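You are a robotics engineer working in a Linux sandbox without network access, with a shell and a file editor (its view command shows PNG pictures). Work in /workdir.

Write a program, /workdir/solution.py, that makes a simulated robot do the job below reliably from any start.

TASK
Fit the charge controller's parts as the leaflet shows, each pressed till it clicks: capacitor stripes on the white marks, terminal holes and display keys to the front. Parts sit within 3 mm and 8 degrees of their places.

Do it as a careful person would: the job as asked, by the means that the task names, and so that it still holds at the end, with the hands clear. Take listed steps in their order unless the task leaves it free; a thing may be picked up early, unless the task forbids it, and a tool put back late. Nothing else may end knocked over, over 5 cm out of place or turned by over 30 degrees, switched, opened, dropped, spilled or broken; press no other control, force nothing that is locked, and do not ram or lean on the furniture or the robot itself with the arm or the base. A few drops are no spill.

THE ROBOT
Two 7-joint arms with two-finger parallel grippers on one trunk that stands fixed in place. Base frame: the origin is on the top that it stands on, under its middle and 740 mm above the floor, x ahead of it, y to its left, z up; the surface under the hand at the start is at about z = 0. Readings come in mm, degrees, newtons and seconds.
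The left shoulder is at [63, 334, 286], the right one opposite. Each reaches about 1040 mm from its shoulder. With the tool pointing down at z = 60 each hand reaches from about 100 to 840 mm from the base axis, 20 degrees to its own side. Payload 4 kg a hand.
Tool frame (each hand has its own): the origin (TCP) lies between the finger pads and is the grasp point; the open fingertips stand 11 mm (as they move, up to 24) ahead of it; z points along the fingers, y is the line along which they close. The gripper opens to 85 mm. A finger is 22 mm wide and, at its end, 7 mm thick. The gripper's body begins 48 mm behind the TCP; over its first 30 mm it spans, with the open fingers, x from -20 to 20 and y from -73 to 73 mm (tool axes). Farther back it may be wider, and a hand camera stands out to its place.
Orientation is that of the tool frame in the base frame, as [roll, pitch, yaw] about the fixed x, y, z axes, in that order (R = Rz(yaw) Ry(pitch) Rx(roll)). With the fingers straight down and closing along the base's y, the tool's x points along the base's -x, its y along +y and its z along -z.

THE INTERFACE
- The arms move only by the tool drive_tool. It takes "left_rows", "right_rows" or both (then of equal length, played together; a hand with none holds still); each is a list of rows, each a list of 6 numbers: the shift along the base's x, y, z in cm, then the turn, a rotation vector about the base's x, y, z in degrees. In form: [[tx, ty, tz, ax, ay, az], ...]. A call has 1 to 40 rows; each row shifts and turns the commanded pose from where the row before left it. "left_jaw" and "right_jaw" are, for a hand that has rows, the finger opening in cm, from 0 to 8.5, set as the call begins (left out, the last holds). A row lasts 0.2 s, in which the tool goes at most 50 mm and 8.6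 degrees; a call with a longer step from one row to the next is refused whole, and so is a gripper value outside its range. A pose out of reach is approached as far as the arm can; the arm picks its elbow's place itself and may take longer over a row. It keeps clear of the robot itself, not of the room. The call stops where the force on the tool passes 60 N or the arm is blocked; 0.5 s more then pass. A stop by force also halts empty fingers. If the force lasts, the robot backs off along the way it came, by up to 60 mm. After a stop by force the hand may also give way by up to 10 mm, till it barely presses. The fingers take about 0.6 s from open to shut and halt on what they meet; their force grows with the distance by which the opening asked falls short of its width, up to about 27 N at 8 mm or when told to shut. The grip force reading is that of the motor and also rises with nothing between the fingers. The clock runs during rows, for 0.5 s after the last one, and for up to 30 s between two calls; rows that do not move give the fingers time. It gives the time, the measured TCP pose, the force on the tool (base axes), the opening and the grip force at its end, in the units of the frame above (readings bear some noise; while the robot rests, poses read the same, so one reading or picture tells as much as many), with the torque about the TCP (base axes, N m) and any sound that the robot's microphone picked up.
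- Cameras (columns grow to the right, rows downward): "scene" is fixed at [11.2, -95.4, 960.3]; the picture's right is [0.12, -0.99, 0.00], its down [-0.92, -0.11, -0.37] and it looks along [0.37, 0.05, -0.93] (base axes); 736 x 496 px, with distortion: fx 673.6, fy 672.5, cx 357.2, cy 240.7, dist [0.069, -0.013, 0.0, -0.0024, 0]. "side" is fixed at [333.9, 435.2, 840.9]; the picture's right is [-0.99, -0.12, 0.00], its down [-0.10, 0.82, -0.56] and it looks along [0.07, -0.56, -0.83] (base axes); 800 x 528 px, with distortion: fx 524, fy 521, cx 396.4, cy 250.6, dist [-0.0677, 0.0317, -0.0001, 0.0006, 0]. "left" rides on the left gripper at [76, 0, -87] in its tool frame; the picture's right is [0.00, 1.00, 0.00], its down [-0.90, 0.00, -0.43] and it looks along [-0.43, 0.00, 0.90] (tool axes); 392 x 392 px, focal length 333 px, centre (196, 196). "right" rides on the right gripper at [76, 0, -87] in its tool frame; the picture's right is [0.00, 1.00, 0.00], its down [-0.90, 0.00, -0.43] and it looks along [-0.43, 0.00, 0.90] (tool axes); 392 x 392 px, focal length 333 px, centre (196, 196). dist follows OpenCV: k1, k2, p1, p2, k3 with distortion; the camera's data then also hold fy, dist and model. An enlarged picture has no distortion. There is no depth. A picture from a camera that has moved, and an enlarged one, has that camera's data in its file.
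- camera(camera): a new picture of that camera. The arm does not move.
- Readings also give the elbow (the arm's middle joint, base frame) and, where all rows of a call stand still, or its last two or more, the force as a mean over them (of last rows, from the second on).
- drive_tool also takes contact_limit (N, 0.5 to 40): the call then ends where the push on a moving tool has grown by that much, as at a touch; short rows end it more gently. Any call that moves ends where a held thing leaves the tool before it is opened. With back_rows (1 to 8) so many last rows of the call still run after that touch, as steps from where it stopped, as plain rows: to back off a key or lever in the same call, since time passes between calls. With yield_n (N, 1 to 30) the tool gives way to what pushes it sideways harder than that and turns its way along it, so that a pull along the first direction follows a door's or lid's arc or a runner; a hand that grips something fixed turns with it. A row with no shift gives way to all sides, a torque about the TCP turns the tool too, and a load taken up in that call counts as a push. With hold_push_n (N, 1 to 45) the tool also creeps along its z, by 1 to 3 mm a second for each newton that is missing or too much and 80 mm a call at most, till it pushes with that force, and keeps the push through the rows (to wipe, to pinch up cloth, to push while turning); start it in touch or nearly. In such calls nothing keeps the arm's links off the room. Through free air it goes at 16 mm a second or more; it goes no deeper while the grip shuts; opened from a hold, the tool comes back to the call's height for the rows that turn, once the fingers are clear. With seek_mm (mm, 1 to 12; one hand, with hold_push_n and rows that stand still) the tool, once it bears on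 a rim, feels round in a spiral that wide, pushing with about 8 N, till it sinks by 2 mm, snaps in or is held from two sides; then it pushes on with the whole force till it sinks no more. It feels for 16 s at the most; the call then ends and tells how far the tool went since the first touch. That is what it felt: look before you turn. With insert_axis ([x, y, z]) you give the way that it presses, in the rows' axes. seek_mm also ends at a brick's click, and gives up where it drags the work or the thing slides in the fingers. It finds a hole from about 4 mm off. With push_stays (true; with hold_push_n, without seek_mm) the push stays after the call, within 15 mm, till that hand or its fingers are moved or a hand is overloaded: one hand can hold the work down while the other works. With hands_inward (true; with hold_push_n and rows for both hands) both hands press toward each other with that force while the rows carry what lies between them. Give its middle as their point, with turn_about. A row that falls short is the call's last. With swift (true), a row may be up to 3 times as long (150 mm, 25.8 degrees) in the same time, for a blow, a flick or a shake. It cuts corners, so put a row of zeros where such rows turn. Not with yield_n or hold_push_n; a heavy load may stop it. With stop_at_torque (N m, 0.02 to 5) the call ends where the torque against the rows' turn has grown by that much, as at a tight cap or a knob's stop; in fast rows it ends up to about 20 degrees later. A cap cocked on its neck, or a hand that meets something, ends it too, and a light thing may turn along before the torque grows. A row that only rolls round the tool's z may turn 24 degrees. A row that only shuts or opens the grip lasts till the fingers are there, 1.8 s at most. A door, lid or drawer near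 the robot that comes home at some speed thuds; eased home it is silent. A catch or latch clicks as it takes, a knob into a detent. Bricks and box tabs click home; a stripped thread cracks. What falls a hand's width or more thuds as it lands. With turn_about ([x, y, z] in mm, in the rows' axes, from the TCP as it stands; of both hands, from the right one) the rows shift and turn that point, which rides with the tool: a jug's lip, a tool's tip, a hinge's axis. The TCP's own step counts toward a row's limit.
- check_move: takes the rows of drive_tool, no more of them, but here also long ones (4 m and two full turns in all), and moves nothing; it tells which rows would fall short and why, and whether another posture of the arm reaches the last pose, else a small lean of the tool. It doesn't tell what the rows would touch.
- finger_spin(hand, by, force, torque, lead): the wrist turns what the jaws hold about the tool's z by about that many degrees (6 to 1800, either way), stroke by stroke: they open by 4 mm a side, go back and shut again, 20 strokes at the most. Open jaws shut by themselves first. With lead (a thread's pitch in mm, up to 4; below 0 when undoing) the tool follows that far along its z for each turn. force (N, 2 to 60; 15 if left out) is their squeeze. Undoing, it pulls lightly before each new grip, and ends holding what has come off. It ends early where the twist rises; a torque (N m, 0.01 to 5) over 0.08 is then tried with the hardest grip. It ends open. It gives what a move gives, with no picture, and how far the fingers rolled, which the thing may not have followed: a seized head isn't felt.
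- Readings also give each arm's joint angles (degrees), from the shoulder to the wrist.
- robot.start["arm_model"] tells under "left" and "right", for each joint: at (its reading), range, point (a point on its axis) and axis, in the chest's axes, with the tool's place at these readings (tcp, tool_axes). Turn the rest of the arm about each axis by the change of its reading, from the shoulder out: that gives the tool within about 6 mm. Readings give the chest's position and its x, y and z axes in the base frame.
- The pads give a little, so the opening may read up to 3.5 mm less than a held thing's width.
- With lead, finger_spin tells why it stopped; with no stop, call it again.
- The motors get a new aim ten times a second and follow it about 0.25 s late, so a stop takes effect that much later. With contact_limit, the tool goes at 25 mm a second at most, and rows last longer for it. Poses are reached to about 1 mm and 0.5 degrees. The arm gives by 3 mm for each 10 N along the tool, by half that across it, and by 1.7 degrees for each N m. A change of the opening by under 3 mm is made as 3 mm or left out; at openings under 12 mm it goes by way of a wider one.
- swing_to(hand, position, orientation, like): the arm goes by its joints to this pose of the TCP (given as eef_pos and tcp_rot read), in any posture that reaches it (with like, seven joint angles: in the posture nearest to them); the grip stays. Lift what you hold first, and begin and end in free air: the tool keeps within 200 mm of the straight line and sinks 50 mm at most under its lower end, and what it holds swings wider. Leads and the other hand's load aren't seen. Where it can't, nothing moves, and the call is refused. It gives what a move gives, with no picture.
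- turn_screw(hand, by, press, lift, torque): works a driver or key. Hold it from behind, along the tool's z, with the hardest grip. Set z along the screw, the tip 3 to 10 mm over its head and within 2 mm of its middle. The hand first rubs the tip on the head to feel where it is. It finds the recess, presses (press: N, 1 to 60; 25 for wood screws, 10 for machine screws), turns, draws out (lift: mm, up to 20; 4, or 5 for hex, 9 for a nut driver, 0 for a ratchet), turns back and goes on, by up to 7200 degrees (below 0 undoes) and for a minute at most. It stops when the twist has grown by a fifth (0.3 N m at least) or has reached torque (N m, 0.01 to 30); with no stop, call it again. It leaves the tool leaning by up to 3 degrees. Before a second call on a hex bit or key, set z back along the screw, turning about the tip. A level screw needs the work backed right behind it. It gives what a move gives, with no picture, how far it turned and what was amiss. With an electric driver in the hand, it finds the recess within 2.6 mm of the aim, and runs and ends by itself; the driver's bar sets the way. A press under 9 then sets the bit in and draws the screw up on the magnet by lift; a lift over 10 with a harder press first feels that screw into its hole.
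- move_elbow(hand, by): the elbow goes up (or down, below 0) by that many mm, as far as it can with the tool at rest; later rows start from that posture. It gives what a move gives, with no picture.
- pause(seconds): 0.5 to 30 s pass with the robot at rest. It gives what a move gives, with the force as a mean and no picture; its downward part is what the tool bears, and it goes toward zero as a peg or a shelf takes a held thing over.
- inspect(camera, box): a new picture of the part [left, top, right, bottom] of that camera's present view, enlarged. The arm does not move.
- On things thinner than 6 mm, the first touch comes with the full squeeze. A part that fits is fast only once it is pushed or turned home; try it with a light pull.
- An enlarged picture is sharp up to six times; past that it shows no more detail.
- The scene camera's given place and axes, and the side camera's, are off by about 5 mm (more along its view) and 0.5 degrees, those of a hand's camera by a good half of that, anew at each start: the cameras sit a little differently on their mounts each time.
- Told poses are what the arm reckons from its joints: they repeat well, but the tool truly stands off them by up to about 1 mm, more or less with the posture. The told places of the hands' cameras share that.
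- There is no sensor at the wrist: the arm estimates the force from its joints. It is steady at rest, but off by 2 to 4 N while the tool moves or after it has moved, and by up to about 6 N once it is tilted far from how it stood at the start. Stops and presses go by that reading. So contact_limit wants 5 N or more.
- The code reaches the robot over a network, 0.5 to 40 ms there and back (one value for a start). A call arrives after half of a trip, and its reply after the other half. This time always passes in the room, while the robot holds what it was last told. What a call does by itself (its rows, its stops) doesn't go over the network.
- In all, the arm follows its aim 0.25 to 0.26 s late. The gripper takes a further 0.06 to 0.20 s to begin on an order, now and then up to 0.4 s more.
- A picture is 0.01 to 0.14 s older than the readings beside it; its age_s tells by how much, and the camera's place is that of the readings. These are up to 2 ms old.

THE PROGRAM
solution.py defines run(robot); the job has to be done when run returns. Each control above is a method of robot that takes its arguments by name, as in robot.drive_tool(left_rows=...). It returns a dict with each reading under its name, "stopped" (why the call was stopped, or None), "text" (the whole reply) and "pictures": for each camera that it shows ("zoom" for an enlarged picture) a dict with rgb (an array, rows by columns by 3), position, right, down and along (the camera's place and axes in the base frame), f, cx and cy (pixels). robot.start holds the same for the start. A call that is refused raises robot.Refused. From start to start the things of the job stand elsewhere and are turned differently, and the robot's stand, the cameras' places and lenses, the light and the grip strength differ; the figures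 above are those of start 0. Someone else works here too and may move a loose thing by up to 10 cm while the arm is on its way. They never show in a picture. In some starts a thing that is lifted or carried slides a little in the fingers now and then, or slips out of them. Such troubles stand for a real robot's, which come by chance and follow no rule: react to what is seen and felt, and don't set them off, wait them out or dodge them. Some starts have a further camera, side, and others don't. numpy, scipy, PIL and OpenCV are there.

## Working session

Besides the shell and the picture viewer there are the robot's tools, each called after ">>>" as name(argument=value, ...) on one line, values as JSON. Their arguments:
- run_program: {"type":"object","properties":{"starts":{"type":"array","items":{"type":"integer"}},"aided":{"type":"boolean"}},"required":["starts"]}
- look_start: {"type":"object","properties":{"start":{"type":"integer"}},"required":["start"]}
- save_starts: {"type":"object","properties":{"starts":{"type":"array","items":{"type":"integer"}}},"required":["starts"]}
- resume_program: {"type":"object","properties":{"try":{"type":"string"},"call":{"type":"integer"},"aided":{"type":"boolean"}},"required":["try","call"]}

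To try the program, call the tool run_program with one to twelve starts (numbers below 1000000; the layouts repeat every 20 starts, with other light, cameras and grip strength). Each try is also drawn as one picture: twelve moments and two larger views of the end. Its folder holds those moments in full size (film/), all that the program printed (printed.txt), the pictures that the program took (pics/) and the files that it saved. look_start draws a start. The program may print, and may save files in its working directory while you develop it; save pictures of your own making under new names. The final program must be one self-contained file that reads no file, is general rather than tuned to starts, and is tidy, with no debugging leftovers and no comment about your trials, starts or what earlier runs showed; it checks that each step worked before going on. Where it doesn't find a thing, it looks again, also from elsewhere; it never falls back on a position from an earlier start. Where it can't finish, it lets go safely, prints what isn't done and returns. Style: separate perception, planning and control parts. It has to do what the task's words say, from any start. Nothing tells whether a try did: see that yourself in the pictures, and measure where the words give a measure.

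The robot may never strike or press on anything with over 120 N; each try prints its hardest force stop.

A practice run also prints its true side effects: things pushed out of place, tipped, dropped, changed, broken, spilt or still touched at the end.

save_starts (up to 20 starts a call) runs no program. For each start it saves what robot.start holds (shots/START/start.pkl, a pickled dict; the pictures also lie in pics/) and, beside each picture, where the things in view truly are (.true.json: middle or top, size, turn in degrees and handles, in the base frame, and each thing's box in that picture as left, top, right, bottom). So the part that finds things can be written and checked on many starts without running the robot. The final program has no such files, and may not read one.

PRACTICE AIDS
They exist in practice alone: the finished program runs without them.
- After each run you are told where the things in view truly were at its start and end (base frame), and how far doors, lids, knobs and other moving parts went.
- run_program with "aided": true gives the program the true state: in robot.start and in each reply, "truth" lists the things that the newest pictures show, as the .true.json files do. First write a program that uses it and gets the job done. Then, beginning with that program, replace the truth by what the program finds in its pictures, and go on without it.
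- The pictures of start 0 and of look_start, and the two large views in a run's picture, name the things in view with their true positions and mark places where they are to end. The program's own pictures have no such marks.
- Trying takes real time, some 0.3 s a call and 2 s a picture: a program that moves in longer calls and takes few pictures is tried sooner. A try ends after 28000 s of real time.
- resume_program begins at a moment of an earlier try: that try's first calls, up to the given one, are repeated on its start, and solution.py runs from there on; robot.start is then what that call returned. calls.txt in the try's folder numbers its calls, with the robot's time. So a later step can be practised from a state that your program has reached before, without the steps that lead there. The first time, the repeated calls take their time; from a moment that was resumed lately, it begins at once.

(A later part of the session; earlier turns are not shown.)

```bash
cd /workdir; d=$(ls -d runs/*|tail -1); head -20 $d/printed.txt|cut -c1-200
```

```text
go [340   0 150] 3.6 [339.7, 0.6, 150.7] [179.9, 0.2, -90.3] F [0.4, 0.4, 0.5] M [0.02, 0.15, 0.05] op 85.3 0.1 [58.7, 27.1, 12.9, 103.0, -7.5, 50.9, 48.0] None {"left joints allow a turn about the to
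acc [0.  0.3 0.9 0.  0.  0.9 0.  0.  0.  1.1]
0.5 std [0.39 0.34 0.04 0.   0.   0.  ] along [-0.5 -0.5 -0.5 -0.5 -0.5 -0.5 -0.6 -0.6 -0.5 -0.5 -0.5 -0.5]
0.7 std [0.37 0.34 0.21 0.   0.   0.  ] along [-0.12 -0.21  0.36  0.49  0.41  0.17 -0.66 -0.7  -0.02  0.09  0.2   0.3 ]
0.85 std [0.41 0.4  0.08 0.   0.   0.  ] along [-0.07 -0.22  0.09  0.27 -0.07  0.33 -0.85 -0.85  0.84  0.61  0.19  0.26]
1 std [0.5  0.32 0.26 0.   0.   0.  ] along [-0.08 -0.18 -1.   -0.91 -0.02  0.08 -0.08 -0.08 -0.22 -0.26 -0.08  0.16]
1.5 std [0.19 0.35 0.15 0.   0.   0.  ] along [ 0.19 -0.02 -0.3  -0.01 -0.2  -0.31 -0.12  0.02  0.01  0.05  0.18  0.02]
2 std [0.44 0.39 0.24 0.04 0.   0.07] along [ 0.26  0.19 -0.8  -0.64 -0.35 -0.5   1.    0.33 -0.16 -0.23  0.3   0.21]
3 std [0.46 0.28 0.37 0.   0.   0.  ] along [ 0.03 -0.37  0.29 -0.21 -0.1   0.26 -0.22 -0.36  0.08 -0.54 -0.8  -0.4 ]
6 std [0.28 0.47 0.39 0.04 0.   0.06] along [-0.87 -0.73 -0.25 -0.48 -0.6  -0.02 -0.43 -0.04  0.29 -0.26  0.5   0.01]
15 std [0.34 0.38 0.39 0.06 0.   0.06] along [-0.11  0.18 -0.06 -0.31 -0.13  0.09 -0.39 -0.02 -0.29 -0.5   0.24 -0.26]
z1 std [0.2  0.15 0.34 0.04 0.   0.  ] [ 0.  -0.2  0.2  0.  -0.1 -0.5  0.1  0.2 -0.1  0.1] [ 0.2  0.   0.1  0.  -0.3  0.2  0.   0.1 -0.1  0.2]
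z8 std [0.29 0.2  0.52 0.   0.   0.  ] [-0.1 -0.1  0.2 -0.1  0.   0.   0.7 -0.5  0.1 -0.1] [ 0.   0.   0.  -0.2 -0.3  0.3  0.   0.  -0.2  0.4]
z25 std [0.37 0.34 0.8  0.   0.   0.  ] [ 0.4 -0.5  0.4 -0.3  0.1 -0.3  0.3 -0.5  0.4 -0.3] [-0.5  0.4 -0.3  0.5 -0.1  0.2 -0.5  0.3  0.1 -0.1]
cl std [0.14 0.21 0.23 0.06 0.   0.  ] [ 0.   0.1  0.2 -0.1  0.1 -0.1  0.   0.3  0.1 -0.1] [-0.3  0.2 -0.3  0.1 -0.1  0.2 -0.1  0.3 -0.2  0.2]
nosettle std [0.21 0.34 0.44 0.1  0.   0.  ] [ 0.1 -0.3 -0.1  0.2 -0.1  0.2 -0.4  0.2 -0.1 -0.2] [-0.2  0.4 -0.3 -0.1 -0.1  0.3 -0.6  0.5 -0.2  0.3]
long settle std [0.24 0.3  0.24 0.   0.   0.  ] [ 0.4  0.1 -0.3  0.1 -0.1  0.  -0.2  0.4  0.1 -0.3] [-0.3 -0.3  0.4  0.   0.  -0.3  0.5 -0.4  0.2  0.1]
yield std [0.29 0.2  0.38 0.03 0.13 0.16] [ 0.5 -0.4  0.1  0.  -0.5  0.1  0.   0.3 -0.2  0.2] [-0.3  0.   0.   0.2  0.   0.   0.4 -0.1 -0.3 -0.1]
hop [[-0.3 -0.1  0.3 -0.3  0.   0.2  0.2 -0.3]
 [ 0.   0.1  0.1  0.   0.  -0.3 -0.1  0.1]
```

```bash
cd /workdir; mkdir -p src; cat > src/00_head.py <<'E'
"""Fits the parts of a charge controller onto its board, in the leaflet's order.

The file has five parts: geometry, the models of the things, perception,
planning and control. Lengths are in mm, angles in degrees, forces in N.
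A pose is a 4 x 4 matrix that maps a thing's own frame into the base frame.
"""
from dataclasses import dataclass, field

import cv2
import numpy as np
from scipy.spatial.transform import Rotation

E
cat > src/10_geometry.py <<'E'

# ==========================================================================
# Geometry
# ==========================================================================

UP = np.array([0.0, 0.0, 1.0])


def shift(x=0.0, y=0.0, z=0.0):
    pose = np.eye(4)
    pose[:3, 3] = x, y, z
    return pose


def turn(x=0.0, y=0.0, z=0.0):
    """The pose that turns by the rotation vector (x, y, z)."""
    pose = np.eye(4)
    pose[:3, :3] = cv2.Rodrigues(np.radians([x, y, z], dtype=float))[0]
    return pose


def nudge(step):
    """The pose for six numbers: a shift and a rotation vector."""
    return shift(*step[:3]) @ turn(*step[3:])


def inverse(pose):
    back = np.eye(4)
    back[:3, :3] = pose[:3, :3].T
    back[:3, 3] = -pose[:3, :3].T @ pose[:3, 3]
    return back


def carry(pose, points):
    return np.asarray(points, float) @ pose[:3, :3].T + pose[:3, 3]


def rotation_vector(matrix):
    return Rotation.from_matrix(matrix[:3, :3]).as_rotvec(degrees=True)


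def offset(start, end):
    """The six numbers that nudge `start` into `end`, in the axes of `start`."""
    between = inverse(start) @ end
    return np.r_[between[:3, 3], rotation_vector(between)]


def unit(vectors):
    return vectors / np.maximum(np.linalg.norm(vectors, axis=-1, keepdims=True), 1e-9)


def dot(a, b):
    return np.einsum("...i,...i->...", a, b)


def heading(pose):
    """The direction of the pose's x axis, seen from above."""
    return float(np.degrees(np.arctan2(pose[1, 0], pose[0, 0])))


def lean(pose):
    """The angle between the pose's z axis and the vertical."""
    return float(np.degrees(np.arccos(np.clip(pose[2, 2], -1, 1))))


def wrapped(angle, period=360.0):
    return (angle + period / 2) % period - period / 2


@dataclass
class Solid:
    """A box, or a cylinder round its z axis. A very thin one is a print."""
    pose: np.ndarray
    half: np.ndarray
    colour: tuple
    round: bool = False
    bevel: float = 0.0
    weight: float = 1.0


PRINT = 0.02


def box(middle, size, colour, bevel=0.0, weight=1.0, turned=(0, 0, 0)):
    return Solid(shift(*middle) @ turn(*turned), np.array(size) / 2, colour, False, bevel, weight)


def block(x, y, bottom, top, width, depth, colour, bevel=0.0, weight=1.0):
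    return box((x, y, (bottom + top) / 2), (width, depth, top - bottom), colour, bevel, weight)


def post(x, y, bottom, top, diameter, colour, bevel=0.0, weight=1.0):
    half = np.array([diameter, diameter, top - bottom]) / 2
    return Solid(shift(x, y, (bottom + top) / 2), half, colour, True, bevel, weight)


def patch(x, y, z, width, depth, colour, weight=1.0):
    return block(x, y, z, z + PRINT, width, depth, colour, 0.0, weight)


def spot(x, y, z, diameter, colour, weight=1.0):
    return post(x, y, z, z + PRINT, diameter, colour, 0.0, weight)


def edge_samples(solid, spacing):
    """Points on a solid's edges: rows of point, tangent and the two faces' normals."""
    core = np.maximum(solid.half - solid.bevel, 0.0)
    flat = solid.half[2] < PRINT
    ends = (1,) if flat else (1, -1)
    axes, rows = np.eye(3), []

    def along(half):
        count = max(int(round(2 * half / spacing)), 1)
        return ((np.arange(count) + 0.5) / count * 2 - 1)[:, None] * max(half - 0.3, 0.0)

    if solid.round:
        count = max(int(2 * np.pi * solid.half[0] / spacing), 12)
        angle = (np.arange(count) + 0.5) * 2 * np.pi / count
        radial = np.c_[np.cos(angle), np.sin(angle), np.zeros(count)]
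        for end in ends:
            rows.append((radial * core[0] + end * core[2] * UP, np.cross(UP, radial), end * UP, radial))
        if solid.half[2] > 1:
            for sense in (1, -1):
                rows.append((along(core[2]) * UP, sense * UP, np.zeros(3), np.zeros(3)))
    else:
        for run, first, second in ((0, 2, 1), (1, 2, 0), (2, 0, 1)):
            if run == 2 and solid.half[2] < 1:
                continue
            for one in (ends if first == 2 else (1, -1)):
                for other in (1, -1):
                    corner = one * core[first] * axes[first] + other * core[second] * axes[second]
                    rows.append((corner + along(core[run]) * axes[run], axes[run],
                                 one * axes[first], other * axes[second]))
    samples = np.concatenate([np.stack(np.broadcast_arrays(*row), axis=1) for row in rows])
    samples = samples @ solid.pose[:3, :3].T
    samples[:, 0] += solid.pose[:3, 3]
    return samples


class Shape:
    """A rigid thing made of solids."""

    def __init__(self, solids, spacing=1.0):
        self.solids = solids
        self.poses = np.array([s.pose for s in solids])
        self.halves = np.array([s.half for s in solids])
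        self.rounds = np.array([s.round for s in solids])
        self.bevels = np.array([s.bevel for s in solids])
        self.colours = np.array([s.colour for s in solids], float)
        edged = [i for i, s in enumerate(solids) if s.weight > 0]
        samples = [edge_samples(solids[i], spacing) for i in edged]
        self.edges = np.concatenate(samples + [np.zeros((0, 4, 3))])
        self.owners = np.repeat(edged, [len(s) for s in samples]).astype(int)
        self.weights = np.array([s.weight for s in solids])[self.owners]

    def outline(self, eye):
        """The edges that face an eye, all in the shape's frame.

        Gives points, tangents, the directions that lead off the solid, and
        the samples' numbers.
        """
        point, tangent, first, second = np.moveaxis(self.edges, 1, 0)
        sight = unit(eye - point)
        across = unit(np.cross(tangent, sight))
        flank = ~first.any(axis=1)
        faces = (dot(first, sight) > 0.02).astype(int) + (dot(second, sight) > 0.02)
        flat = self.halves[self.owners, 2] < PRINT
        bevel = self.bevels[self.owners]
        outward = np.where(flat[:, None], second, first + second)
        away = across * np.where(flank | (dot(across, outward) > 0), 1, -1)[:, None]
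        reach = np.where(flank, self.halves[self.owners, 0], bevel)
        bulge = np.where((faces == 2)[:, None], unit(first + second), away)
        seen = np.where(flat, dot(first, sight) > 0.15, flank | (faces > 0))
        index = np.flatnonzero(seen)
        crease = (faces == 2) & ~flat
        return (point + bulge * reach[:, None])[index], tangent[index], away[index], index, crease[index]


class Scene:
    """Shapes at their poses, to cast rays at."""

    def __init__(self, placed):
        self.poses = np.concatenate([pose @ shape.poses for shape, pose in placed])
        self.halves, self.rounds, self.bevels, self.colours = (
            np.concatenate([getattr(shape, name) for shape, _ in placed])
            for name in ("halves", "rounds", "bevels", "colours"))
        self.things = np.repeat(np.arange(len(placed)), [len(shape.solids) for shape, _ in placed])

    def cast(self, eyes, rays, shrink=0.0):
        """For each ray: the distance to the first hit, the solid's number (or -1), the normal."""
        eyes = np.broadcast_to(eyes, rays.shape)
        middles = self.poses[:, :3, 3]
        ahead = rays @ middles.T - dot(eyes, rays)[:, None]
        apart = dot(middles, middles) - 2 * eyes @ middles.T + dot(eyes, eyes)[:, None]
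        ray, solid = np.nonzero(apart - ahead ** 2 < dot(self.halves, self.halves) + 0.01)
        axes = self.poses[solid, :3, :3]
        origin = np.einsum("nij,ni->nj", axes, eyes[ray] - middles[solid])
        way = np.einsum("nij,ni->nj", axes, rays[ray])
        way[np.abs(way) < 1e-9] = 1e-9
        half = np.maximum(self.halves[solid] - shrink * self.bevels[solid, None], PRINT / 2)
        slack = half / np.abs(way)
        enter, leave = -origin / way - slack, -origin / way + slack
        curved = self.rounds[solid]
        a, b = dot(way[curved, :2], way[curved, :2]), dot(origin[curved, :2], way[curved, :2])
        room = b ** 2 - a * (dot(origin[curved, :2], origin[curved, :2]) - half[curved, 0] ** 2)
        width = np.where(room > 0, np.sqrt(np.abs(room)), -1.0) / a
        enter[curved, :2], leave[curved, :2] = (-b / a - width)[:, None], (-b / a + width)[:, None]
        depth = enter.max(axis=1)
        hits = np.flatnonzero((depth < leave.min(axis=1)) & (depth > 0))
        hits = hits[np.argsort(-depth[hits])]
        face = enter[hits].argmax(axis=1)
        normal = -np.sign(way[hits]) * np.eye(3)[face]
        side = curved[hits] & (face < 2)
        normal[side] = unit((origin[hits] + depth[hits, None] * way[hits])[side] * (1, 1, 0))
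        distance, number, normals = np.full(len(rays), np.inf), np.full(len(rays), -1), np.zeros(rays.shape)
        distance[ray[hits]], number[ray[hits]] = depth[hits], solid[hits]
        normals[ray[hits]] = np.einsum("nij,nj->ni", axes[hits], normal)
        return distance, number, normals

    def paint(self, eyes, rays, background):
        """The colour that each ray meets, roughly shaded, and the solid's number."""
        _, number, normal = self.cast(eyes, rays, shrink=0.25)
        colour = self.colours[number] * (0.62 + 0.38 * normal[:, 2:])
        colour[number < 0] = background
        return colour, number

E
cat > src/20_models.py <<'E'

# ==========================================================================
# Models. The board's and the trays' frames have x to the right, y to the
# back and z up, with the origin in the top face. A part's frame has the same
# axes when it is fitted, with the origin under the middle of its body.
# ==========================================================================

TABLE, FOAM, STEEL = (20, 85, 82), (135, 136, 140), (150, 155, 155)
LACQUER, WHITE, GOLD, BLACK = (35, 115, 72), (195, 200, 198), (175, 155, 80), (28, 28, 30)
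RED, YELLOW, ORANGE = (175, 35, 35), (195, 165, 20), (195, 98, 28)
GREEN, GREY, BLUE, NAVY = (62, 150, 62), (115, 120, 128), (42, 88, 172), (36, 42, 105)
COPPER, SCREEN = (170, 115, 35), (135, 160, 105)

BOARD_HEIGHT = 30.0
TRAY_HEIGHT = 12.0


def frame_print(x, y, width, depth):
    line = 0.5
    return ([patch(x, y + s * (depth - line) / 2, 0, width, line, WHITE, 0.0) for s in (1, -1)]
            + [patch(x + s * (width - line) / 2, y, 0, line, depth, WHITE, 0.0) for s in (1, -1)])


def board_solids():
    solids = [block(0, 0, -4, 0, 200, 120, LACQUER, weight=0.3)]
    solids += [block(s * 101, 0, -30, 10, 7, 128, STEEL, 0.5, 0.0) for s in (1, -1)]
    holes = [(x + d, 40) for x in (-77, -46, -15) for d in (-5, 5)]
    holes += [(x + d, 0) for x in (-71, -29) for d in (-11, 5, 11)]
    holes += [(5, 0), (21, 0), (56.2, -42), (63.8, -42)]
    for x, y in holes:
        solids += [spot(x, y, 0.06, 5.3, GOLD), spot(x, y, 0.09, 3.1, BLACK)]
    return solids

E
cat > src/30_perception.py <<'E'

# ==========================================================================
# Perception
# ==========================================================================

class View:
    """A picture with its camera's pose and lens."""

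    def __init__(self, picture, correction=np.eye(4)):
        self.rgb = np.asarray(picture["rgb"], np.float32)
        axes = np.array([picture["right"], picture["down"], picture["along"]], float).T
        self.told = shift(*picture["position"])
        self.told[:3, :3] = Rotation.from_matrix(axes).as_matrix()
        self.pose = self.told @ correction
        self.focal = np.array([picture["f"], picture.get("fy", picture["f"])], float)
        self.centre = np.array([picture["cx"], picture["cy"]], float) - 0.5
        self.dist = np.array(picture.get("dist", np.zeros(5)), float)
        self.size = np.array(self.rgb.shape[1::-1])

    @property
    def eye(self):
        return self.pose[:3, 3]

    def project(self, points):
        local = (np.asarray(points, float) - self.eye) @ self.pose[:3, :3]
        flat = local[..., :2] / np.maximum(local[..., 2:], 1.0)
        if self.dist.any():
            k1, k2, p1, p2, k3 = self.dist
            x, y = np.moveaxis(flat, -1, 0)
            r2 = np.minimum(x * x + y * y, 1.0)
            gain = 1 + r2 * (k1 + r2 * (k2 + r2 * k3))
            flat = np.stack([x * gain + 2 * p1 * x * y + p2 * (r2 + 2 * x * x),
                             y * gain + p1 * (r2 + 2 * y * y) + 2 * p2 * x * y], axis=-1)
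        return flat * self.focal + self.centre

    def rays(self, pixels):
        flat = (np.asarray(pixels, float) - self.centre) / self.focal
        if self.dist.any():
            flat = cv2.undistortPoints(flat.reshape(-1, 1, 2), np.eye(3), self.dist).reshape(flat.shape)
        return unit(np.concatenate([flat, np.ones_like(flat[..., :1])], axis=-1)) @ self.pose[:3, :3].T

    def inside(self, pixels, margin=0.0):
        return ((pixels >= margin) & (pixels <= self.size - 1 - margin)).all(axis=-1)

    def sample(self, pixels):
        """The colours at a two-dimensional array of pixels."""
        return cv2.remap(self.rgb, pixels.astype(np.float32), None, cv2.INTER_LINEAR,
                         borderMode=cv2.BORDER_REPLICATE)

E
cat > dev.py <<'E'
import glob,pickle,sys,json
exec(''.join(open(f).read() for f in sorted(glob.glob('/workdir/src/*.py'))))
np.set_printoptions(precision=2,suppress=True,linewidth=170)
def load(f): return pickle.load(open(f,'rb'))
def save(f,im): cv2.imwrite(f,np.clip(im,0,255).astype(np.uint8)[...,::-1])
HE0={'left':nudge([-0.87,-2.83,1.94,-0.07,-0.05,-0.23]),'right':nudge([1.17,0.69,-5.08,-0.13,-0.16,0])}
def ortho(views,pose,xr,yr,z=0,s=8):
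    X,Y=np.meshgrid(np.arange(xr[0]*s,xr[1]*s)/s,np.arange(yr[1]*s,yr[0]*s,-1)/s)
    P=carry(pose,np.stack([X,Y,0*X+z],-1)); out=np.zeros(X.shape+(3,),np.float32)
    for v in views:
        uv=v.project(P); m=v.inside(uv,-.5); out[m]=v.sample(uv)[m]
    return out
E
cat > t1.py <<'E'
exec(open('dev.py').read())
from scipy.optimize import least_squares
vs=[View(load(f),HE0['left']) for f in sorted(glob.glob('runs/004_start0/board_*.pkl'))]
# whole mosaic as one view
v0=vs[0]; Bp=shift(335.82+.3,-58.05+.4,29.13)@turn(z=-90+.15)
# pixel (in the 180 degree turned mosaic) -> board plane at height z
W,H=1960,1176
def at(u,v,z=0):
    r=v0.rays(np.array([W-1-u,H-1-v],float)); e=carry(inverse(Bp),v0.eye); d=r@Bp[:3,:3]; return (e+d*(z-e[2])/d[2])[:2]
obs=[(427.5,270,-82,40),(508,269.5,-72,40),(1009.5,265.5,-10,40),(429.5,593.5,-82,0),(1262,587,21,0),(1549,924.5,56.2,-42),(1610.5,924,63.8,-42)]
B0=Bp.copy()
def res(x):
    global Bp; Bp=B0@nudge([x[0],x[1],x[2],0,0,x[3]]); return np.concatenate([at(u,v)-(a,b) for u,v,a,b in obs])
s=least_squares(res,np.zeros(4)); res(s.x); print(s.x,s.fun, carry(inverse(Bp),v0.eye))
for n,a,b in [('board',(300,110),(1870,1068)),('hs1',(1203,184),(1413,343)),('hs2',(1543,182),(1752,341)),('r1',(394,535),(643,652)),('r2',(734,532),(983,649)),('ch',(1086,525),(1310,651)),('disp',(1433,466),(1803,704)),('red',(1047,848),(1256,1008)),('yel',(1273,846),(1483,1007)),('buz',(1516,861),(1645,989)),('cap',(365,192),(546,349)),('pad',(407,250),(448,290)),('hole',(415,257),(440,283)),('sector',(408,186),(409,355)),('text',(538,419),(1142,455)),('solar',(371,1014),(539,1048)),('bat',(589,1015),(760,1042)),('lamp',(824,1009),(962,1044))]:
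    A,Bq=at(*a),at(*b); print(n,'mid',(A+Bq)/2,'size',abs(A-Bq))
for n,a,b,c in [('green',(342,892),(535,999),(-79,-42)),('grey',(568,890),(760,997),0),('blue',(794,887),(987,995),0),('g-in',(357,907),(521,984),0),('g-in2',(368,917),(512,973),0),('fh1',(1062,903),(1255,976),0),('fh2',(1296,900),(1488,974),0),('fin',(1087,925),(1231,955),0),('hdr',(1536,561),(1735,607),0),('hin',(1548,569),(1724,599),0),('enc',(1744,882),(1843,979),0),('shaft',(1804,921),(1856,971),0),('tab1',(1279,234),(1372,255),0),('tab2',(1645,231),(1733,252),0),('so1',(1469,481),(1503,515),0),('so4',(1769,653),(1803,687),0),('railL',(230,60),(299,1130),0),('railR',(1872,160),(1941,1117),0)]:
    print(n,*[f'z{z}: {(at(*a,z)+at(*b,z))/2} {abs(at(*a,z)-at(*b,z))} |' for z in (6,8,10,16)])
E
python3 t1.py
```

```text
[ 1.33 -0.77  0.08  0.01] [ 0.03 -0.01 -0.01 -0.01  0.02  0.04 -0.01 -0.02 -0.03  0.02 -0.01 -0.01  0.01 -0.01] [-14.53   0.05 288.56]
board mid [-0.89 -0.09] size [193.4  119.98]
hs1 mid [26.97 40.02] size [25.85 19.87]
hs2 mid [69.01 39.97] size [25.74 19.87]
r1 mid [-71.01  -0.1 ] size [30.68 14.7 ]
r2 mid [-28.96  -0.04] size [30.69 14.7 ]
ch mid [13.05 -0.04] size [27.61 15.8 ]
disp mid [65.06 -0.06] size [45.6 29.8]
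red mid [  6.98 -42.07] size [25.72 19.99]
yel mid [ 35.02 -42.1 ] size [25.85 20.12]
buz mid [ 60.09 -42.11] size [15.85 15.96]
cap mid [-78.51  39.91] size [22.24 19.58]
pad mid [-81.97  39.99] size [5.03 4.98]
hole mid [-81.97  39.99] size [3.07 3.24]
sector mid [-84.32  39.95] size [ 0.03 20.9 ]
text mid [-31.1   18.97] size [74.68  5.  ]
solar mid [-79.25 -54.14] size [20.74  4.37]
bat mid [-52.11 -54.04] size [21.12  3.5 ]
lamp mid [-25.09 -54.01] size [17.04  4.46]
green z6: [-79.83 -42.65] [23.27 13.14] | z8: [-79.37 -42.35] [23.1  13.04] | z10: [-78.9  -42.04] [22.94 12.95] | z16: [-77.52 -41.14] [22.44 12.67] |
grey z6: [-52.53 -42.62] [23.15 13.14] | z8: [-52.26 -42.31] [22.99 13.04] | z10: [-51.99 -42.01] [22.82 12.95] | z16: [-51.18 -41.11] [22.33 12.67] |
blue z6: [-25.1  -42.52] [23.28 13.26] | z8: [-25.02 -42.22] [23.12 13.17] | z10: [-24.95 -41.92] [22.95 13.07] | z16: [-24.72 -41.02] [22.46 12.79] |
g-in z6: [-79.77 -42.65] [19.78  9.48] | z8: [-79.31 -42.35] [19.64  9.41] | z10: [-78.84 -42.04] [19.5   9.34] | z16: [-77.46 -41.14] [19.08  9.14] |
g-in2 z6: [-79.65 -42.59] [17.38  6.91] | z8: [-79.18 -42.29] [17.26  6.87] | z10: [-78.72 -41.98] [17.13  6.82] | z16: [-77.34 -41.08] [16.76  6.67] |
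fh1 z6: [  7.37 -42.59] [23.32  9.02] | z8: [  7.22 -42.29] [23.16  8.96] | z10: [  7.06 -41.99] [22.99  8.9 ] | z16: [  6.6  -41.08] [22.5  8.7] |
fh2 z6: [ 35.68 -42.51] [23.21  9.15] | z8: [ 35.32 -42.21] [23.04  9.08] | z10: [ 34.96 -41.9 ] [22.88  9.02] | z16: [ 33.9 -41. ] [22.39  8.82] |
fin z6: [  7.43 -42.65] [17.42  3.77] | z8: [  7.28 -42.35] [17.3   3.74] | z10: [  7.12 -42.05] [17.18  3.72] | z16: [  6.66 -41.14] [16.81  3.64] |
hdr z6: [65.52  0.05] [24.09  5.75] | z8: [64.96  0.05] [23.92  5.71] | z10: [64.39  0.05] [23.75  5.67] | z16: [62.69  0.05] [23.24  5.55] |
hin z6: [65.58  0.05] [21.32  3.79] | z8: [65.02  0.05] [21.17  3.77] | z10: [64.45  0.05] [21.02  3.74] | z16: [62.75  0.05] [20.56  3.66] |
enc z6: [ 84.37 -42.09] [11.92 11.85] | z8: [ 83.67 -41.8 ] [11.83 11.77] | z10: [ 82.97 -41.5 ] [11.75 11.68] | z16: [ 80.87 -40.6 ] [11.5  11.43] |
shaft z6: [ 88.78 -44.01] [6.26 6.11] | z8: [ 88.05 -43.69] [6.22 6.07] | z10: [ 87.32 -43.38] [6.17 6.02] | z16: [ 85.12 -42.45] [6.04 5.89] |
tab1 z6: [28.24 41.48] [11.26  2.63] | z8: [27.94 41.18] [11.18  2.61] | z10: [27.64 40.89] [11.1   2.59] | z16: [26.73 40.01] [10.86  2.53] |
tab2 z6: [72.33 41.53] [10.66  2.62] | z8: [71.71 41.23] [10.58  2.6 ] | z10: [71.1  40.94] [10.5   2.59] | z16: [69.25 40.06] [10.28  2.53] |
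so1 z6: [47.47 10.61] [4.09 4.15] | z8: [47.03 10.53] [4.06 4.12] | z10: [46.59 10.46] [4.03 4.09] | z16: [45.28 10.24] [3.95 4.  ] |
so4 z6: [ 83.7  -10.51] [4.09 4.15] | z8: [ 83.   -10.43] [4.06 4.12] | z10: [ 82.31 -10.36] [4.04 4.09] | z16: [ 80.22 -10.14] [3.95 4.01] |
railL z6: [-100.58   -0.04] [  7.41 129.62] | z8: [-99.97  -0.04] [  7.36 128.7 ] | z10: [-99.36  -0.04] [  7.31 127.78] | z16: [-97.53  -0.04] [  7.15 125.03] |
railR z6: [98.35 -6.79] [  7.48 116.09] | z8: [97.55 -6.75] [  7.43 115.27] | z10: [96.75 -6.7 ] [  7.38 114.44] | z16: [94.35 -6.55] [  7.22 111.98] |
```

```bash
cd /workdir; cat > t2.py <<'E'
exec(open('dev.py').read())
TL=shift(379.9,183.8,11.2)@turn(z=-81); TR=shift(417.3,-281.3,11.2)@turn(z=-90.3)
rows=[]
for nm,h,T,items in [('tl','left',TL,[(-50,55,30),(-50,0,22),(0,0,14),(50,-55,14),(0,-55,13)]),('tr','right',TR,[(0,55,26),(-50,0,16),(50,0,9),(-50,-55,10),(50,-55,15)])]:
  for suf in ('','2'):
    vs=[View(load(f),HE0[h]) for f in sorted(glob.glob(f'runs/004_start0/{nm}{suf}_*.pkl'))]
    row=[]
    for x,y,z in items:
        im=ortho(vs,T@shift(x,y,0),(-25,25),(-20,20),z,s=7)*1.3
        for k in range(-25,25,5):
            im[:,(k+25)*7]=im[:,(k+25)*7]*.6+(100 if k else np.array([160,0,0])); 
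            if -20<=k<20: im[(k+20)*7]=im[(k+20)*7]*.6+(100 if k else np.array([160,0,0]))
        row.append(im)
    rows.append(np.hstack(row))
save('pics/a.png',np.vstack(rows))
E
python3 t2.py
```

```text
(no output)
```

View /workdir/pics/a.png

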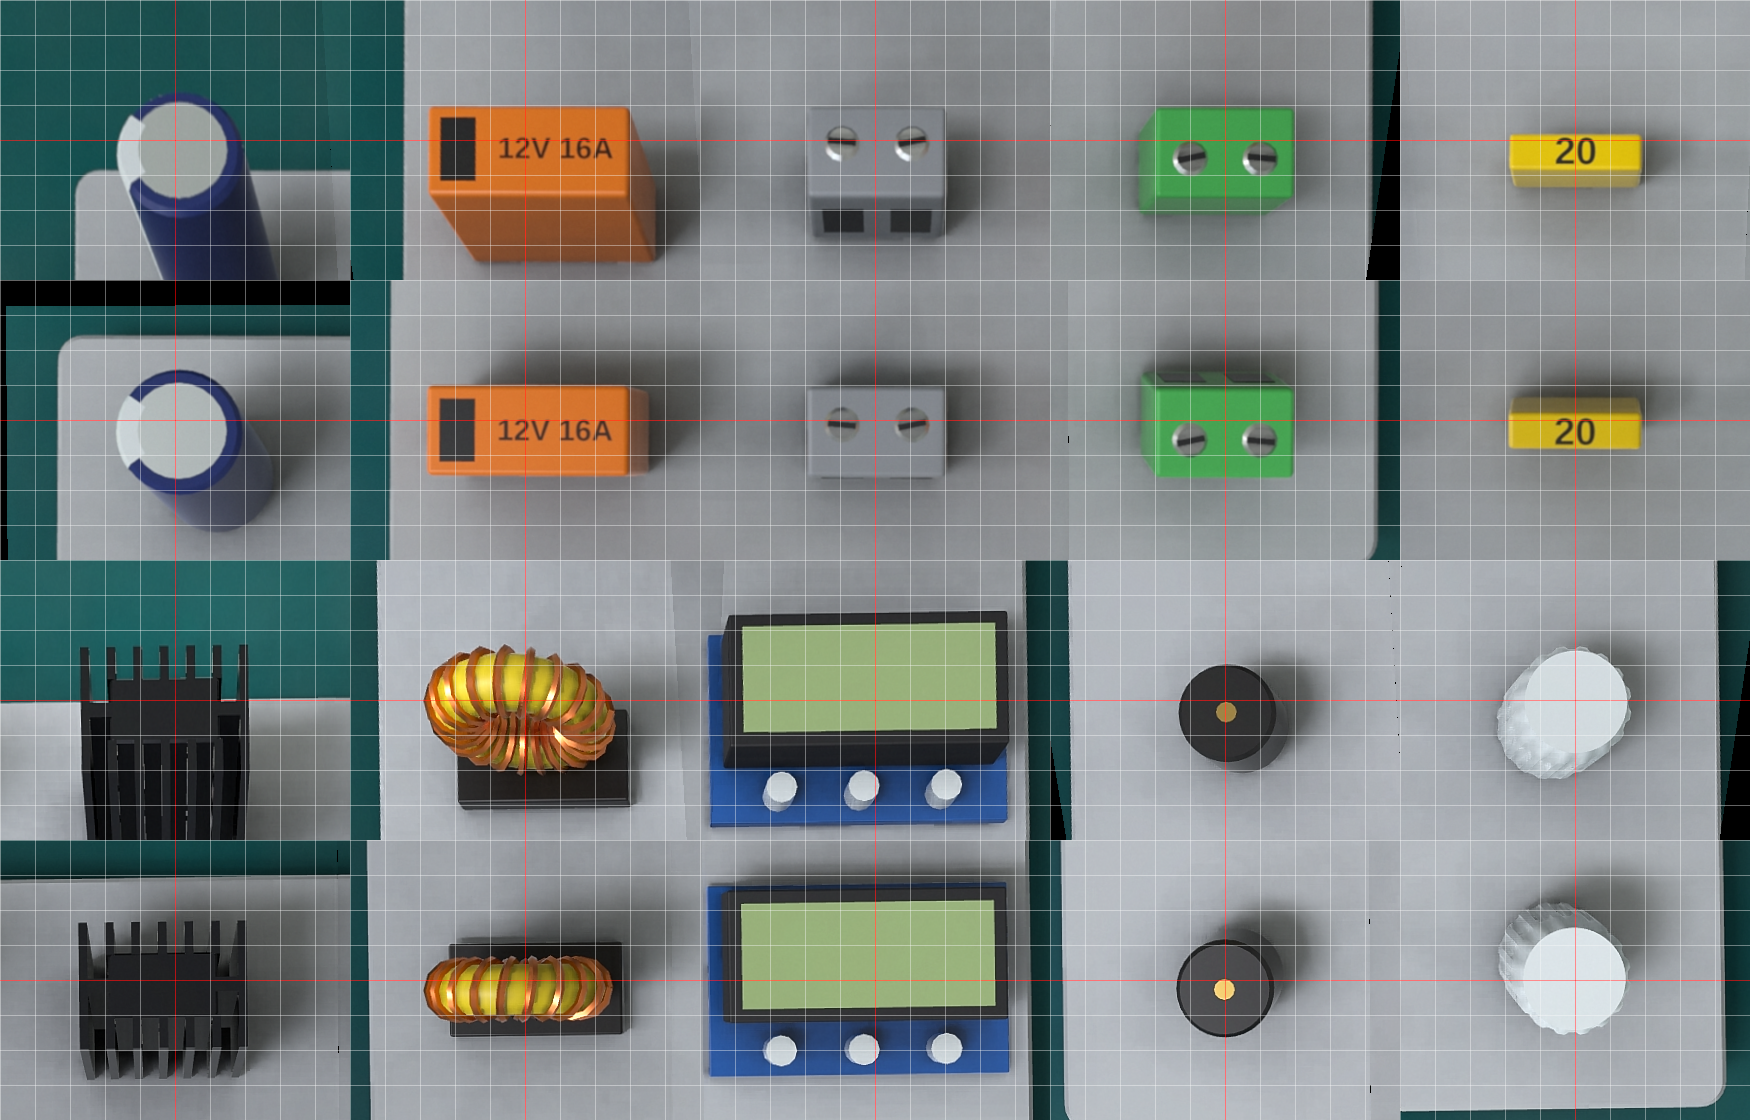

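```bash
cd /workdir; cat > src/20_models.py <<'E'

# ==========================================================================
# Models. The board's and the trays' frames have x to the right, y to the
# back and z up, with the origin in the top face. A part's frame has the same
# axes when it is fitted, with the origin under the middle of its body.
# ==========================================================================

TABLE, FOAM, STEEL = (20, 85, 82), (135, 136, 140), (150, 155, 155)
LACQUER, WHITE, GOLD, BLACK = (35, 115, 72), (195, 200, 198), (175, 155, 80), (28, 28, 30)
RED, YELLOW, ORANGE = (175, 35, 35), (195, 165, 20), (195, 98, 28)
GREEN, GREY, BLUE, NAVY = (62, 150, 62), (115, 120, 128), (42, 88, 172), (36, 42, 105)
COPPER, SCREEN = (170, 115, 35), (135, 160, 105)

BOARD_HEIGHT = 30.0
TRAY_HEIGHT = 12.0


def outline_print(x, y, width, depth):
    return [patch(x, y, 0.0, width + 0.5, depth + 0.5, WHITE, 0.5),
            patch(x, y, 0.03, width - 0.5, depth - 0.5, LACQUER, 0.5)]


def board_solids():
    solids = [block(-1, 0, -4, -PRINT, 196, 120, LACQUER, weight=0.3)]
    for side in (1, -1):
        solids += [block(-1 + side * 97.5, 0, -30, 11, 7, 127, STEEL, 0.5, 0.0),
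                   block(-1 + side * 107, 0, -30, -27, 40, 127, STEEL, 0.5, 0.0)]
    for x, y, width, depth in ((27, 40, 25.8, 19.8), (69, 40, 25.8, 19.8), (-71, 0, 30.7, 14.7),
                               (-29, 0, 30.7, 14.7), (13, 0, 27.7, 15.8), (65, 0, 45.7, 29.8)):
        solids += outline_print(x, y, width, depth)
    for x, y, diameter in ((-77, 40, 19.5), (-46, 40, 19.5), (-15, 40, 19.5), (60, -42, 15.9)):
        solids += [spot(x, y, 0.0, diameter + 0.5, WHITE, 0.5), spot(x, y, 0.03, diameter - 0.5, LACQUER, 0.5)]
    for x in (-77, -46, -15):
        for angle in range(-45, 46, 15):
            middle = carry(shift(x, 40, 0.06) @ turn(z=angle), (-7.3, 0, 0))
            solids.append(box(middle, (10.6, 3.6, PRINT), WHITE, weight=0.0, turned=(0, 0, angle)))
    holes = [(x + d, 40) for x in (-77, -46, -15) for d in (-5, 5)]
    holes += [(x + d, 0) for x in (-71, -29) for d in (-11, 5, 11)]
    holes += [(5, 0), (21, 0), (56.2, -42), (63.8, -42)]
    for x, y in holes:
        solids += [spot(x, y, 0.09, 5.2, GOLD), spot(x, y, 0.12, 3.15, BLACK)]
    for x, colour in ((-79, GREEN), (-52, GREY), (-25, BLUE)):
        solids += [block(x, -42, 0, 10, 23, 13, colour, 0.5, 0.3),
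                   patch(x, -42, 10, 17.2, 6.8, tuple(0.45 * np.array(colour)), 0.0)]
    for x, colour in ((7, RED), (35, YELLOW)):
        solids += [patch(x, -42, 0, 25.8, 20, colour), block(x, -42, 0, 10, 23, 9, BLACK, 0.5, 0.3)]
    solids.append(block(65, 0, 0, 8, 24, 5.8, BLACK, 0.4, 0.3))
    solids += [post(65 + x, y, 0, 8, 4, WHITE, 0.0, 0.3) for x in (-18, 18) for y in (-10.5, 10.5)]
    solids += [block(84, -42, 0, 7, 12, 12, STEEL, 0.3, 0.3), post(84, -42, 7, 19.5, 6, STEEL, 0.7, 0.0)]
    for x in (27, 69):
        solids += [block(x, 40, 0, 10, 10, 4.5, BLACK, 0.3, 0.3), block(x, 40, 10, 16, 10, 2.5, STEEL, 0.5, 0.0)]
    return solids


def pins(places, length=4.0):
    return [post(x, 0, -length, 0, 2.0, STEEL, 0.0, 0.0) for x in places]


def fuse_solids(colour):
    blades = [block(x, 0, -6, 0, 5, 1.2, STEEL, 0.0, 0.0) for x in (-4.6, 4.6)]
    return [block(0, 0, 0, 13, 19, 5, colour, 0.5), patch(0, 0, 13, 6, 3.5, tuple(0.6 * np.array(colour)), 0.0)] + blades


def terminal_solids(colour):
    solids = [block(0, 0, 0, 13.6, 20, 13, colour, 0.6), block(0, 0, -7, 0, 16.6, 6.2, colour, 0.5, 0.3)]
    for x in (-5, 5):
        solids += [post(x, 1.2, 13.6, 14.0, 4.8, STEEL, 0.0, 0.3),
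                   box((x, -6.5, 6), (6, 6, PRINT), BLACK, turned=(90, 0, 0))]
    return solids


def relay_solids():
    return [block(0, 0, 0, 22, 29, 12.7, ORANGE, 0.6), patch(-10.5, 0, 22, 5, 9, BLACK)] + pins((-11, 5, 11))


def capacitor_solids():
    solids = [post(0, 0, 0, 30, 18, NAVY, 1.0), spot(0, 0, 30, 13.8, WHITE)]
    for angle in (-24, 0, 24):
        middle = carry(turn(z=angle), (-7.95, 0, 15.1))
        solids.append(box(middle, (2.3, 3.7, 29.9), WHITE, 0.3, 0.2, (0, 0, angle)))
    return solids + pins((-5, 5))


def buzzer_solids():
    return [post(0, 0, 0, 10, 14, BLACK, 0.5), spot(0, 0, 10, 3, GOLD, 2.0)] + pins((-3.8, 3.8))


def knob_solids():
    return [post(0, 0, 0, 5, 16.8, WHITE, 0.0, 0.5), post(0, 0, 5, 14, 16, WHITE, 0.0, 0.3), post(0, 0, 14, 15, 14.8, WHITE)]


def heat_sink_solids():
    fins = [block(3.8 * i, 0, 0, 26, 1.3, 18, BLACK) for i in range(-3, 4)]
    return fins + [block(0, 0, 0, 26, 16, 9, BLACK), block(0, 0, 0, 26, 23, 2, BLACK)]


def choke_solids():
    solids = [block(0, 0, 0, 3, 26, 14, BLACK, 0.4)]
    for angle in range(0, 360, 20):
        ring = shift(z=16) @ turn(y=angle) @ shift(x=8.7)
        solids.append(Solid(ring, np.array([4.4, 4.4, 2.3]), COPPER, True, 0.0, 0.15))
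    return solids + pins((-8, 8))


def display_solids():
    solids = [block(0, 0, 0, 1.6, 44, 28, BLUE), block(0, 3.5, 1.6, 9, 40, 19, BLACK, 0.4),
              patch(0, 3.5, 9, 36.4, 15.4, SCREEN), block(0, 0, -6, 0, 18, 1.5, BLACK, 0.0, 0.0)]
    return solids + [post(x, -10, 1.6, 5.5, 4.5, WHITE) for x in (-12, 0, 12)]


BOARD = Shape(board_solids(), spacing=1.5)
TRAY = Shape([block(0, 0, -TRAY_HEIGHT, 0, 150, 150, FOAM, 1.5)], spacing=4.0)
SH = dict(red=Shape(fuse_solids(RED),.7), yellow=Shape(fuse_solids(YELLOW),.7), green=Shape(terminal_solids(GREEN)), grey=Shape(terminal_solids(GREY)),
  blue=Shape(terminal_solids(BLUE)), relay=Shape(relay_solids()), cap=Shape(capacitor_solids()), buzzer=Shape(buzzer_solids()), knob=Shape(knob_solids()),
  sink=Shape(heat_sink_solids()), choke=Shape(choke_solids()), display=Shape(display_solids()))

E
cat > src/31_edges.py <<'E'

OPPONENT = np.array([[0.29, 0.29, 0.29], [0.71, -0.71, 0.0], [0.41, 0.41, -0.82]]).T


@dataclass
class Edges:
    """A shape's visible edge points, and where a picture shows them."""
    view: View
    points: np.ndarray
    normals: np.ndarray
    found: np.ndarray
    weights: np.ndarray
    expected: np.ndarray

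    def misses(self, pose):
        """How far, in pixels, each point lies off its edge with the shape at that pose."""
        return dot(self.view.project(carry(pose, self.points)) - self.found, self.normals)


def find_edges(view, shape, pose, scene, reach):
    """Looks for the shape's edges within `reach` mm of where they would be."""
    points, tangents, away, index, crease = shape.outline(carry(inverse(pose), view.eye))
    world = carry(pose, points)
    pixels = view.project(world)
    depth = np.linalg.norm(world - view.eye, axis=1)
    keep = np.flatnonzero(view.inside(pixels, 4))
    keep = keep[scene.cast(view.eye, unit(world[keep] - view.eye), shrink=0.5)[0] > depth[keep] - 0.5]
    points, tangents, away, index, crease, pixels, depth = (
        a[keep] for a in (points, tangents, away, index, crease, pixels, depth))
    if not len(keep):
        return Edges(view, points, pixels, pixels, depth, depth)
    run = unit(view.project(carry(pose, points + 0.1 * tangents)) - pixels)
    normals = run[:, ::-1] * (1, -1)
    scale = view.focal[0] / np.median(depth)

    gap = max(0.3 * scale, 0.6)
    sides = np.concatenate([pixels - gap * normals, pixels + gap * normals])
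    before, behind = np.split(scene.paint(view.eye, view.rays(sides), TABLE)[0], 2)
    contrast = (behind - before) @ OPPONENT
    strength = np.linalg.norm(contrast, axis=1)

    span = max(reach * scale, 1.5)
    step = max(0.5, span / 24)
    count = int(np.ceil(span / step))
    width = max(int(round(0.8 / step)), 1)
    steps = np.arange(-count - width - 1, count + width + 2) * step
    line = pixels[:, None] + steps[:, None] * normals[:, None]
    profile = sum(view.sample(line + s * 0.3 * scale * run[:, None]) for s in (-1, 0, 1)) / 3
    slope = (profile[:, 2 * width:] - profile[:, :-2 * width]) @ OPPONENT
    steps = steps[width:-width]
    size = np.linalg.norm(slope, axis=2)
    agree = np.maximum(dot(slope, unit(contrast)[:, None]), 0)
    score = np.where((strength > 22)[:, None], agree ** 2 / np.maximum(size, 1e-3), size)
    peak = (score[:, 1:-1] >= score[:, :-2]) & (score[:, 1:-1] > score[:, 2:])
    rating = peak * score[:, 1:-1] * np.exp(-0.5 * (steps[1:-1] / span) ** 2)
    best, row = rating.argmax(axis=1) + 1, np.arange(len(keep))
    low, top, high = (score[row, best + d] for d in (-1, 0, 1))
    fine = np.clip(0.5 * (low - high) / np.minimum(low - 2 * top + high, -1e-6), -0.5, 0.5)
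    found = pixels + (steps[best] + fine * step)[:, None] * normals
    expected = shape.weights[index] * np.where(crease, 0.3, 1.0) * np.clip(strength / 25, 0, 1)
    clear = rating.any(axis=1) * np.clip((top - 1.5) / np.clip(0.15 * strength, 4, 10), 0, 1)
    return Edges(view, points, normals, found, expected * clear, expected)


@dataclass
class Fit:
    """A fitted pose; how much of the expected outline bears it out, and how much was in view."""
    pose: np.ndarray
    support: float
    extent: float
    edges: list


EDGE_NOISE = 1.0


def fit_pose(views, shape, guess, spread, others=(), reaches=(2.0, 1.0, 0.5), prior=None):
    """Moves a shape from `guess` till its edges lie on those of the pictures.

    `spread` is how far it may be from `prior` in its own axes (three shifts,
    three turns); `others` are the shapes round it, with their poses.
    """
    pose, prior = guess, guess if prior is None else prior
    stiffness = np.diag(1 / np.maximum(spread, 1e-3) ** 2)
    for reach in reaches:
        scene = Scene([(shape, pose), *others])
        edges = [find_edges(view, shape, pose, scene, reach) for view in views]
        scales = [view.focal[0] / np.linalg.norm(pose[:3, 3] - view.eye) for view in views]
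        for cut in (1.2, 0.8, 0.6):
            matrix, pull = stiffness.copy(), stiffness @ offset(pose, prior)
            for some, scale in zip(edges, scales):
                miss = some.misses(pose)
                slopes = np.stack([some.misses(pose @ nudge(0.01 * e)) - miss for e in np.eye(6)], 1) / 0.01
                trust = np.maximum(1 - (miss / max(cut * reach * scale, 1.2)) ** 2, 0) ** 2
                weight = some.weights * trust / max(EDGE_NOISE, 0.25 * scale) ** 2
                matrix += slopes.T @ (weight[:, None] * slopes)
                pull -= slopes.T @ (weight * miss)
            pose = pose @ nudge(np.linalg.solve(matrix, pull))
    extent = sum(some.expected.sum() for some in edges)
    borne = sum(some.weights[np.abs(some.misses(pose)) < max(0.35 * scale, 0.8)].sum()
                for some, scale in zip(edges, scales))
    return Fit(pose, borne / max(extent, 1e-6), extent, edges)

E
cat >> dev.py <<'E'
def overlay(e,pose,k=3,crop=None,img=None):
    v=e.view; im=cv2.resize(np.clip(v.rgb*1.25,0,255).astype(np.uint8),None,fx=k,fy=k,interpolation=cv2.INTER_CUBIC) if img is None else img
    if len(e.points):
      uv=(v.project(carry(pose,e.points))+.5)*k-.5; m=e.misses(pose); sc=v.focal[0]/np.linalg.norm(pose[:3,3]-v.eye)
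      for p,w,x,d in zip(uv,e.weights,e.expected,m):
        if x<.03: continue
        c=(0,255,0) if w>.3*x and abs(d)<max(.35*sc,.8) else (255,0,255)
        cv2.circle(im,tuple(np.round(p*16).astype(int)),14,c,-1,cv2.LINE_AA,4)
    return im
def crop(im,v,P,r,k,out=300):
    c=(v.project(P)+.5)*k; rr=int(r*k*v.focal[0]/np.linalg.norm(P-v.eye))
    return cv2.resize(cv2.getRectSubPix(im,(2*rr,2*rr),tuple(c)),(out,out),interpolation=cv2.INTER_AREA)
def mosaic(fs,he):
    ps=[load(f) for f in sorted(fs)]; n=max(int(f[-5]) for f in fs)+1
    p=dict(ps[0]); p['rgb']=np.vstack([np.hstack([q['rgb'] for q in ps[i:i+n]]) for i in range(0,len(ps),n)]); return View(p,he)
def grid(ims,n):
    ims=list(ims)
    while len(ims)%n: ims.append(ims[0]*0)
    return np.vstack([np.hstack(ims[i:i+n]) for i in range(0,len(ims),n)])
E
cat > t3.py <<'E'
exec(open('dev.py').read())
import time
TL=shift(378.5,183.2,11.2)@turn(z=-81); TR=shift(415.7,-279.7,11.2)@turn(z=-89.5)
ims=[]
for nm,h,T,items in [('tl','left',TL,[('cap',-50,55,0),('relay',-50,0,0),('grey',0,0,0),('green',50,-55,180),('yellow',0,-55,0),('blue',-50,-55,0)]),('tr','right',TR,[('sink',0,55,0),('choke',-50,0,0),('display',50,0,0),('buzzer',-50,-55,0),('knob',50,-55,0),('cap',-50,55,0)])]:
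    vs=[mosaic(glob.glob(f'runs/004_start0/{nm}{suf}_*.pkl'),HE0[h]) for suf in ('','2')]
    T=fit_pose(vs,TRAY,T,[3,3,1,.01,.01,2]).pose if 0 else T
    r=[[],[]]
    for n,x,y,a in items:
        t=time.time(); G=T@shift(x,y,0)@turn(z=a)
        f=fit_pose(vs,SH[n],G,[3,3,3,.01,.01,3],[(TRAY,T)])
        print(n,offset(T@shift(x,y,0),f.pose@turn(z=-a)),'%.2f %.0f %.2fs'%(f.support,f.extent,time.time()-t))
        for i in (0,1): r[i].append(crop(overlay(f.edges[i],f.pose,2),vs[i],carry(f.pose,(0,0,10)),24,2))
    ims+=r[0]+r[1]
save('pics/a.png',grid(ims,6))
B=shift(335.82,-58.05,29.13)@turn(z=-90)
for k in (0,4,6,7):
    v=View(load(f'runs/005_start0/left{k:02d}.pkl'),HE0['left']); t=time.time()
    f=fit_pose([v],BOARD,B,[3,3,3,1,1,1]); print(offset(B,f.pose),f.support,f.extent,time.time()-t)
save('pics/b.png',overlay(f.edges[0],f.pose))
E
python3 t3.py
```

```text
cap [ 0.07 -0.07  0.06 -0.   -0.   -2.01] 0.80 291 0.05s
relay [ 0.06  0.    0.22  0.   -0.   -0.25] 0.75 316 0.03s
grey [-0.16 -0.14 -0.16 -0.    0.    0.1 ] 0.76 179 0.03s
green [-0.49 -0.23  0.43  0.   -0.   -0.13] 0.75 255 0.03s
yellow [-0.44 -0.07 -0.19  0.   -0.   -0.21] 0.86 212 0.02s
blue [-0.33  0.1   0.23  0.    0.   -0.03] 0.83 255 0.03s
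sink [ 0.79  1.09 -0.9  -0.    0.    0.46] 0.67 861 0.09s
choke [ 0.48  0.94 -1.08 -0.    0.    0.04] 0.90 182 0.08s
display [ 0.93  1.04 -0.94 -0.    0.    0.05] 0.95 848 0.05s
buzzer [ 0.63  0.85 -1.11 -0.   -0.   -3.95] 0.93 175 0.02s
knob [ 0.69  0.95 -0.46 -0.   -0.    0.  ] 0.60 76 0.03s
cap [ 0.6   1.16 -1.06 -0.   -0.    0.99] 0.83 273 0.04s
[ 0.44 -0.57  1.16 -0.1  -0.1   0.08] 0.5786954889998742 1238.2500625100859 0.08649039268493652
[ 0.53  0.2   0.95 -0.29 -0.28  0.17] 0.6197169507744368 1226.5162567427624 0.0864415168762207
[ 0.49  0.2   0.76 -0.45 -0.16  0.15] 0.6056664736232842 1215.8189933885171 0.08683156967163086
[ 0.61 -0.23  0.51 -0.13 -0.28  0.15] 0.6201466537420349 1181.156928633644 0.10981559753417969
```

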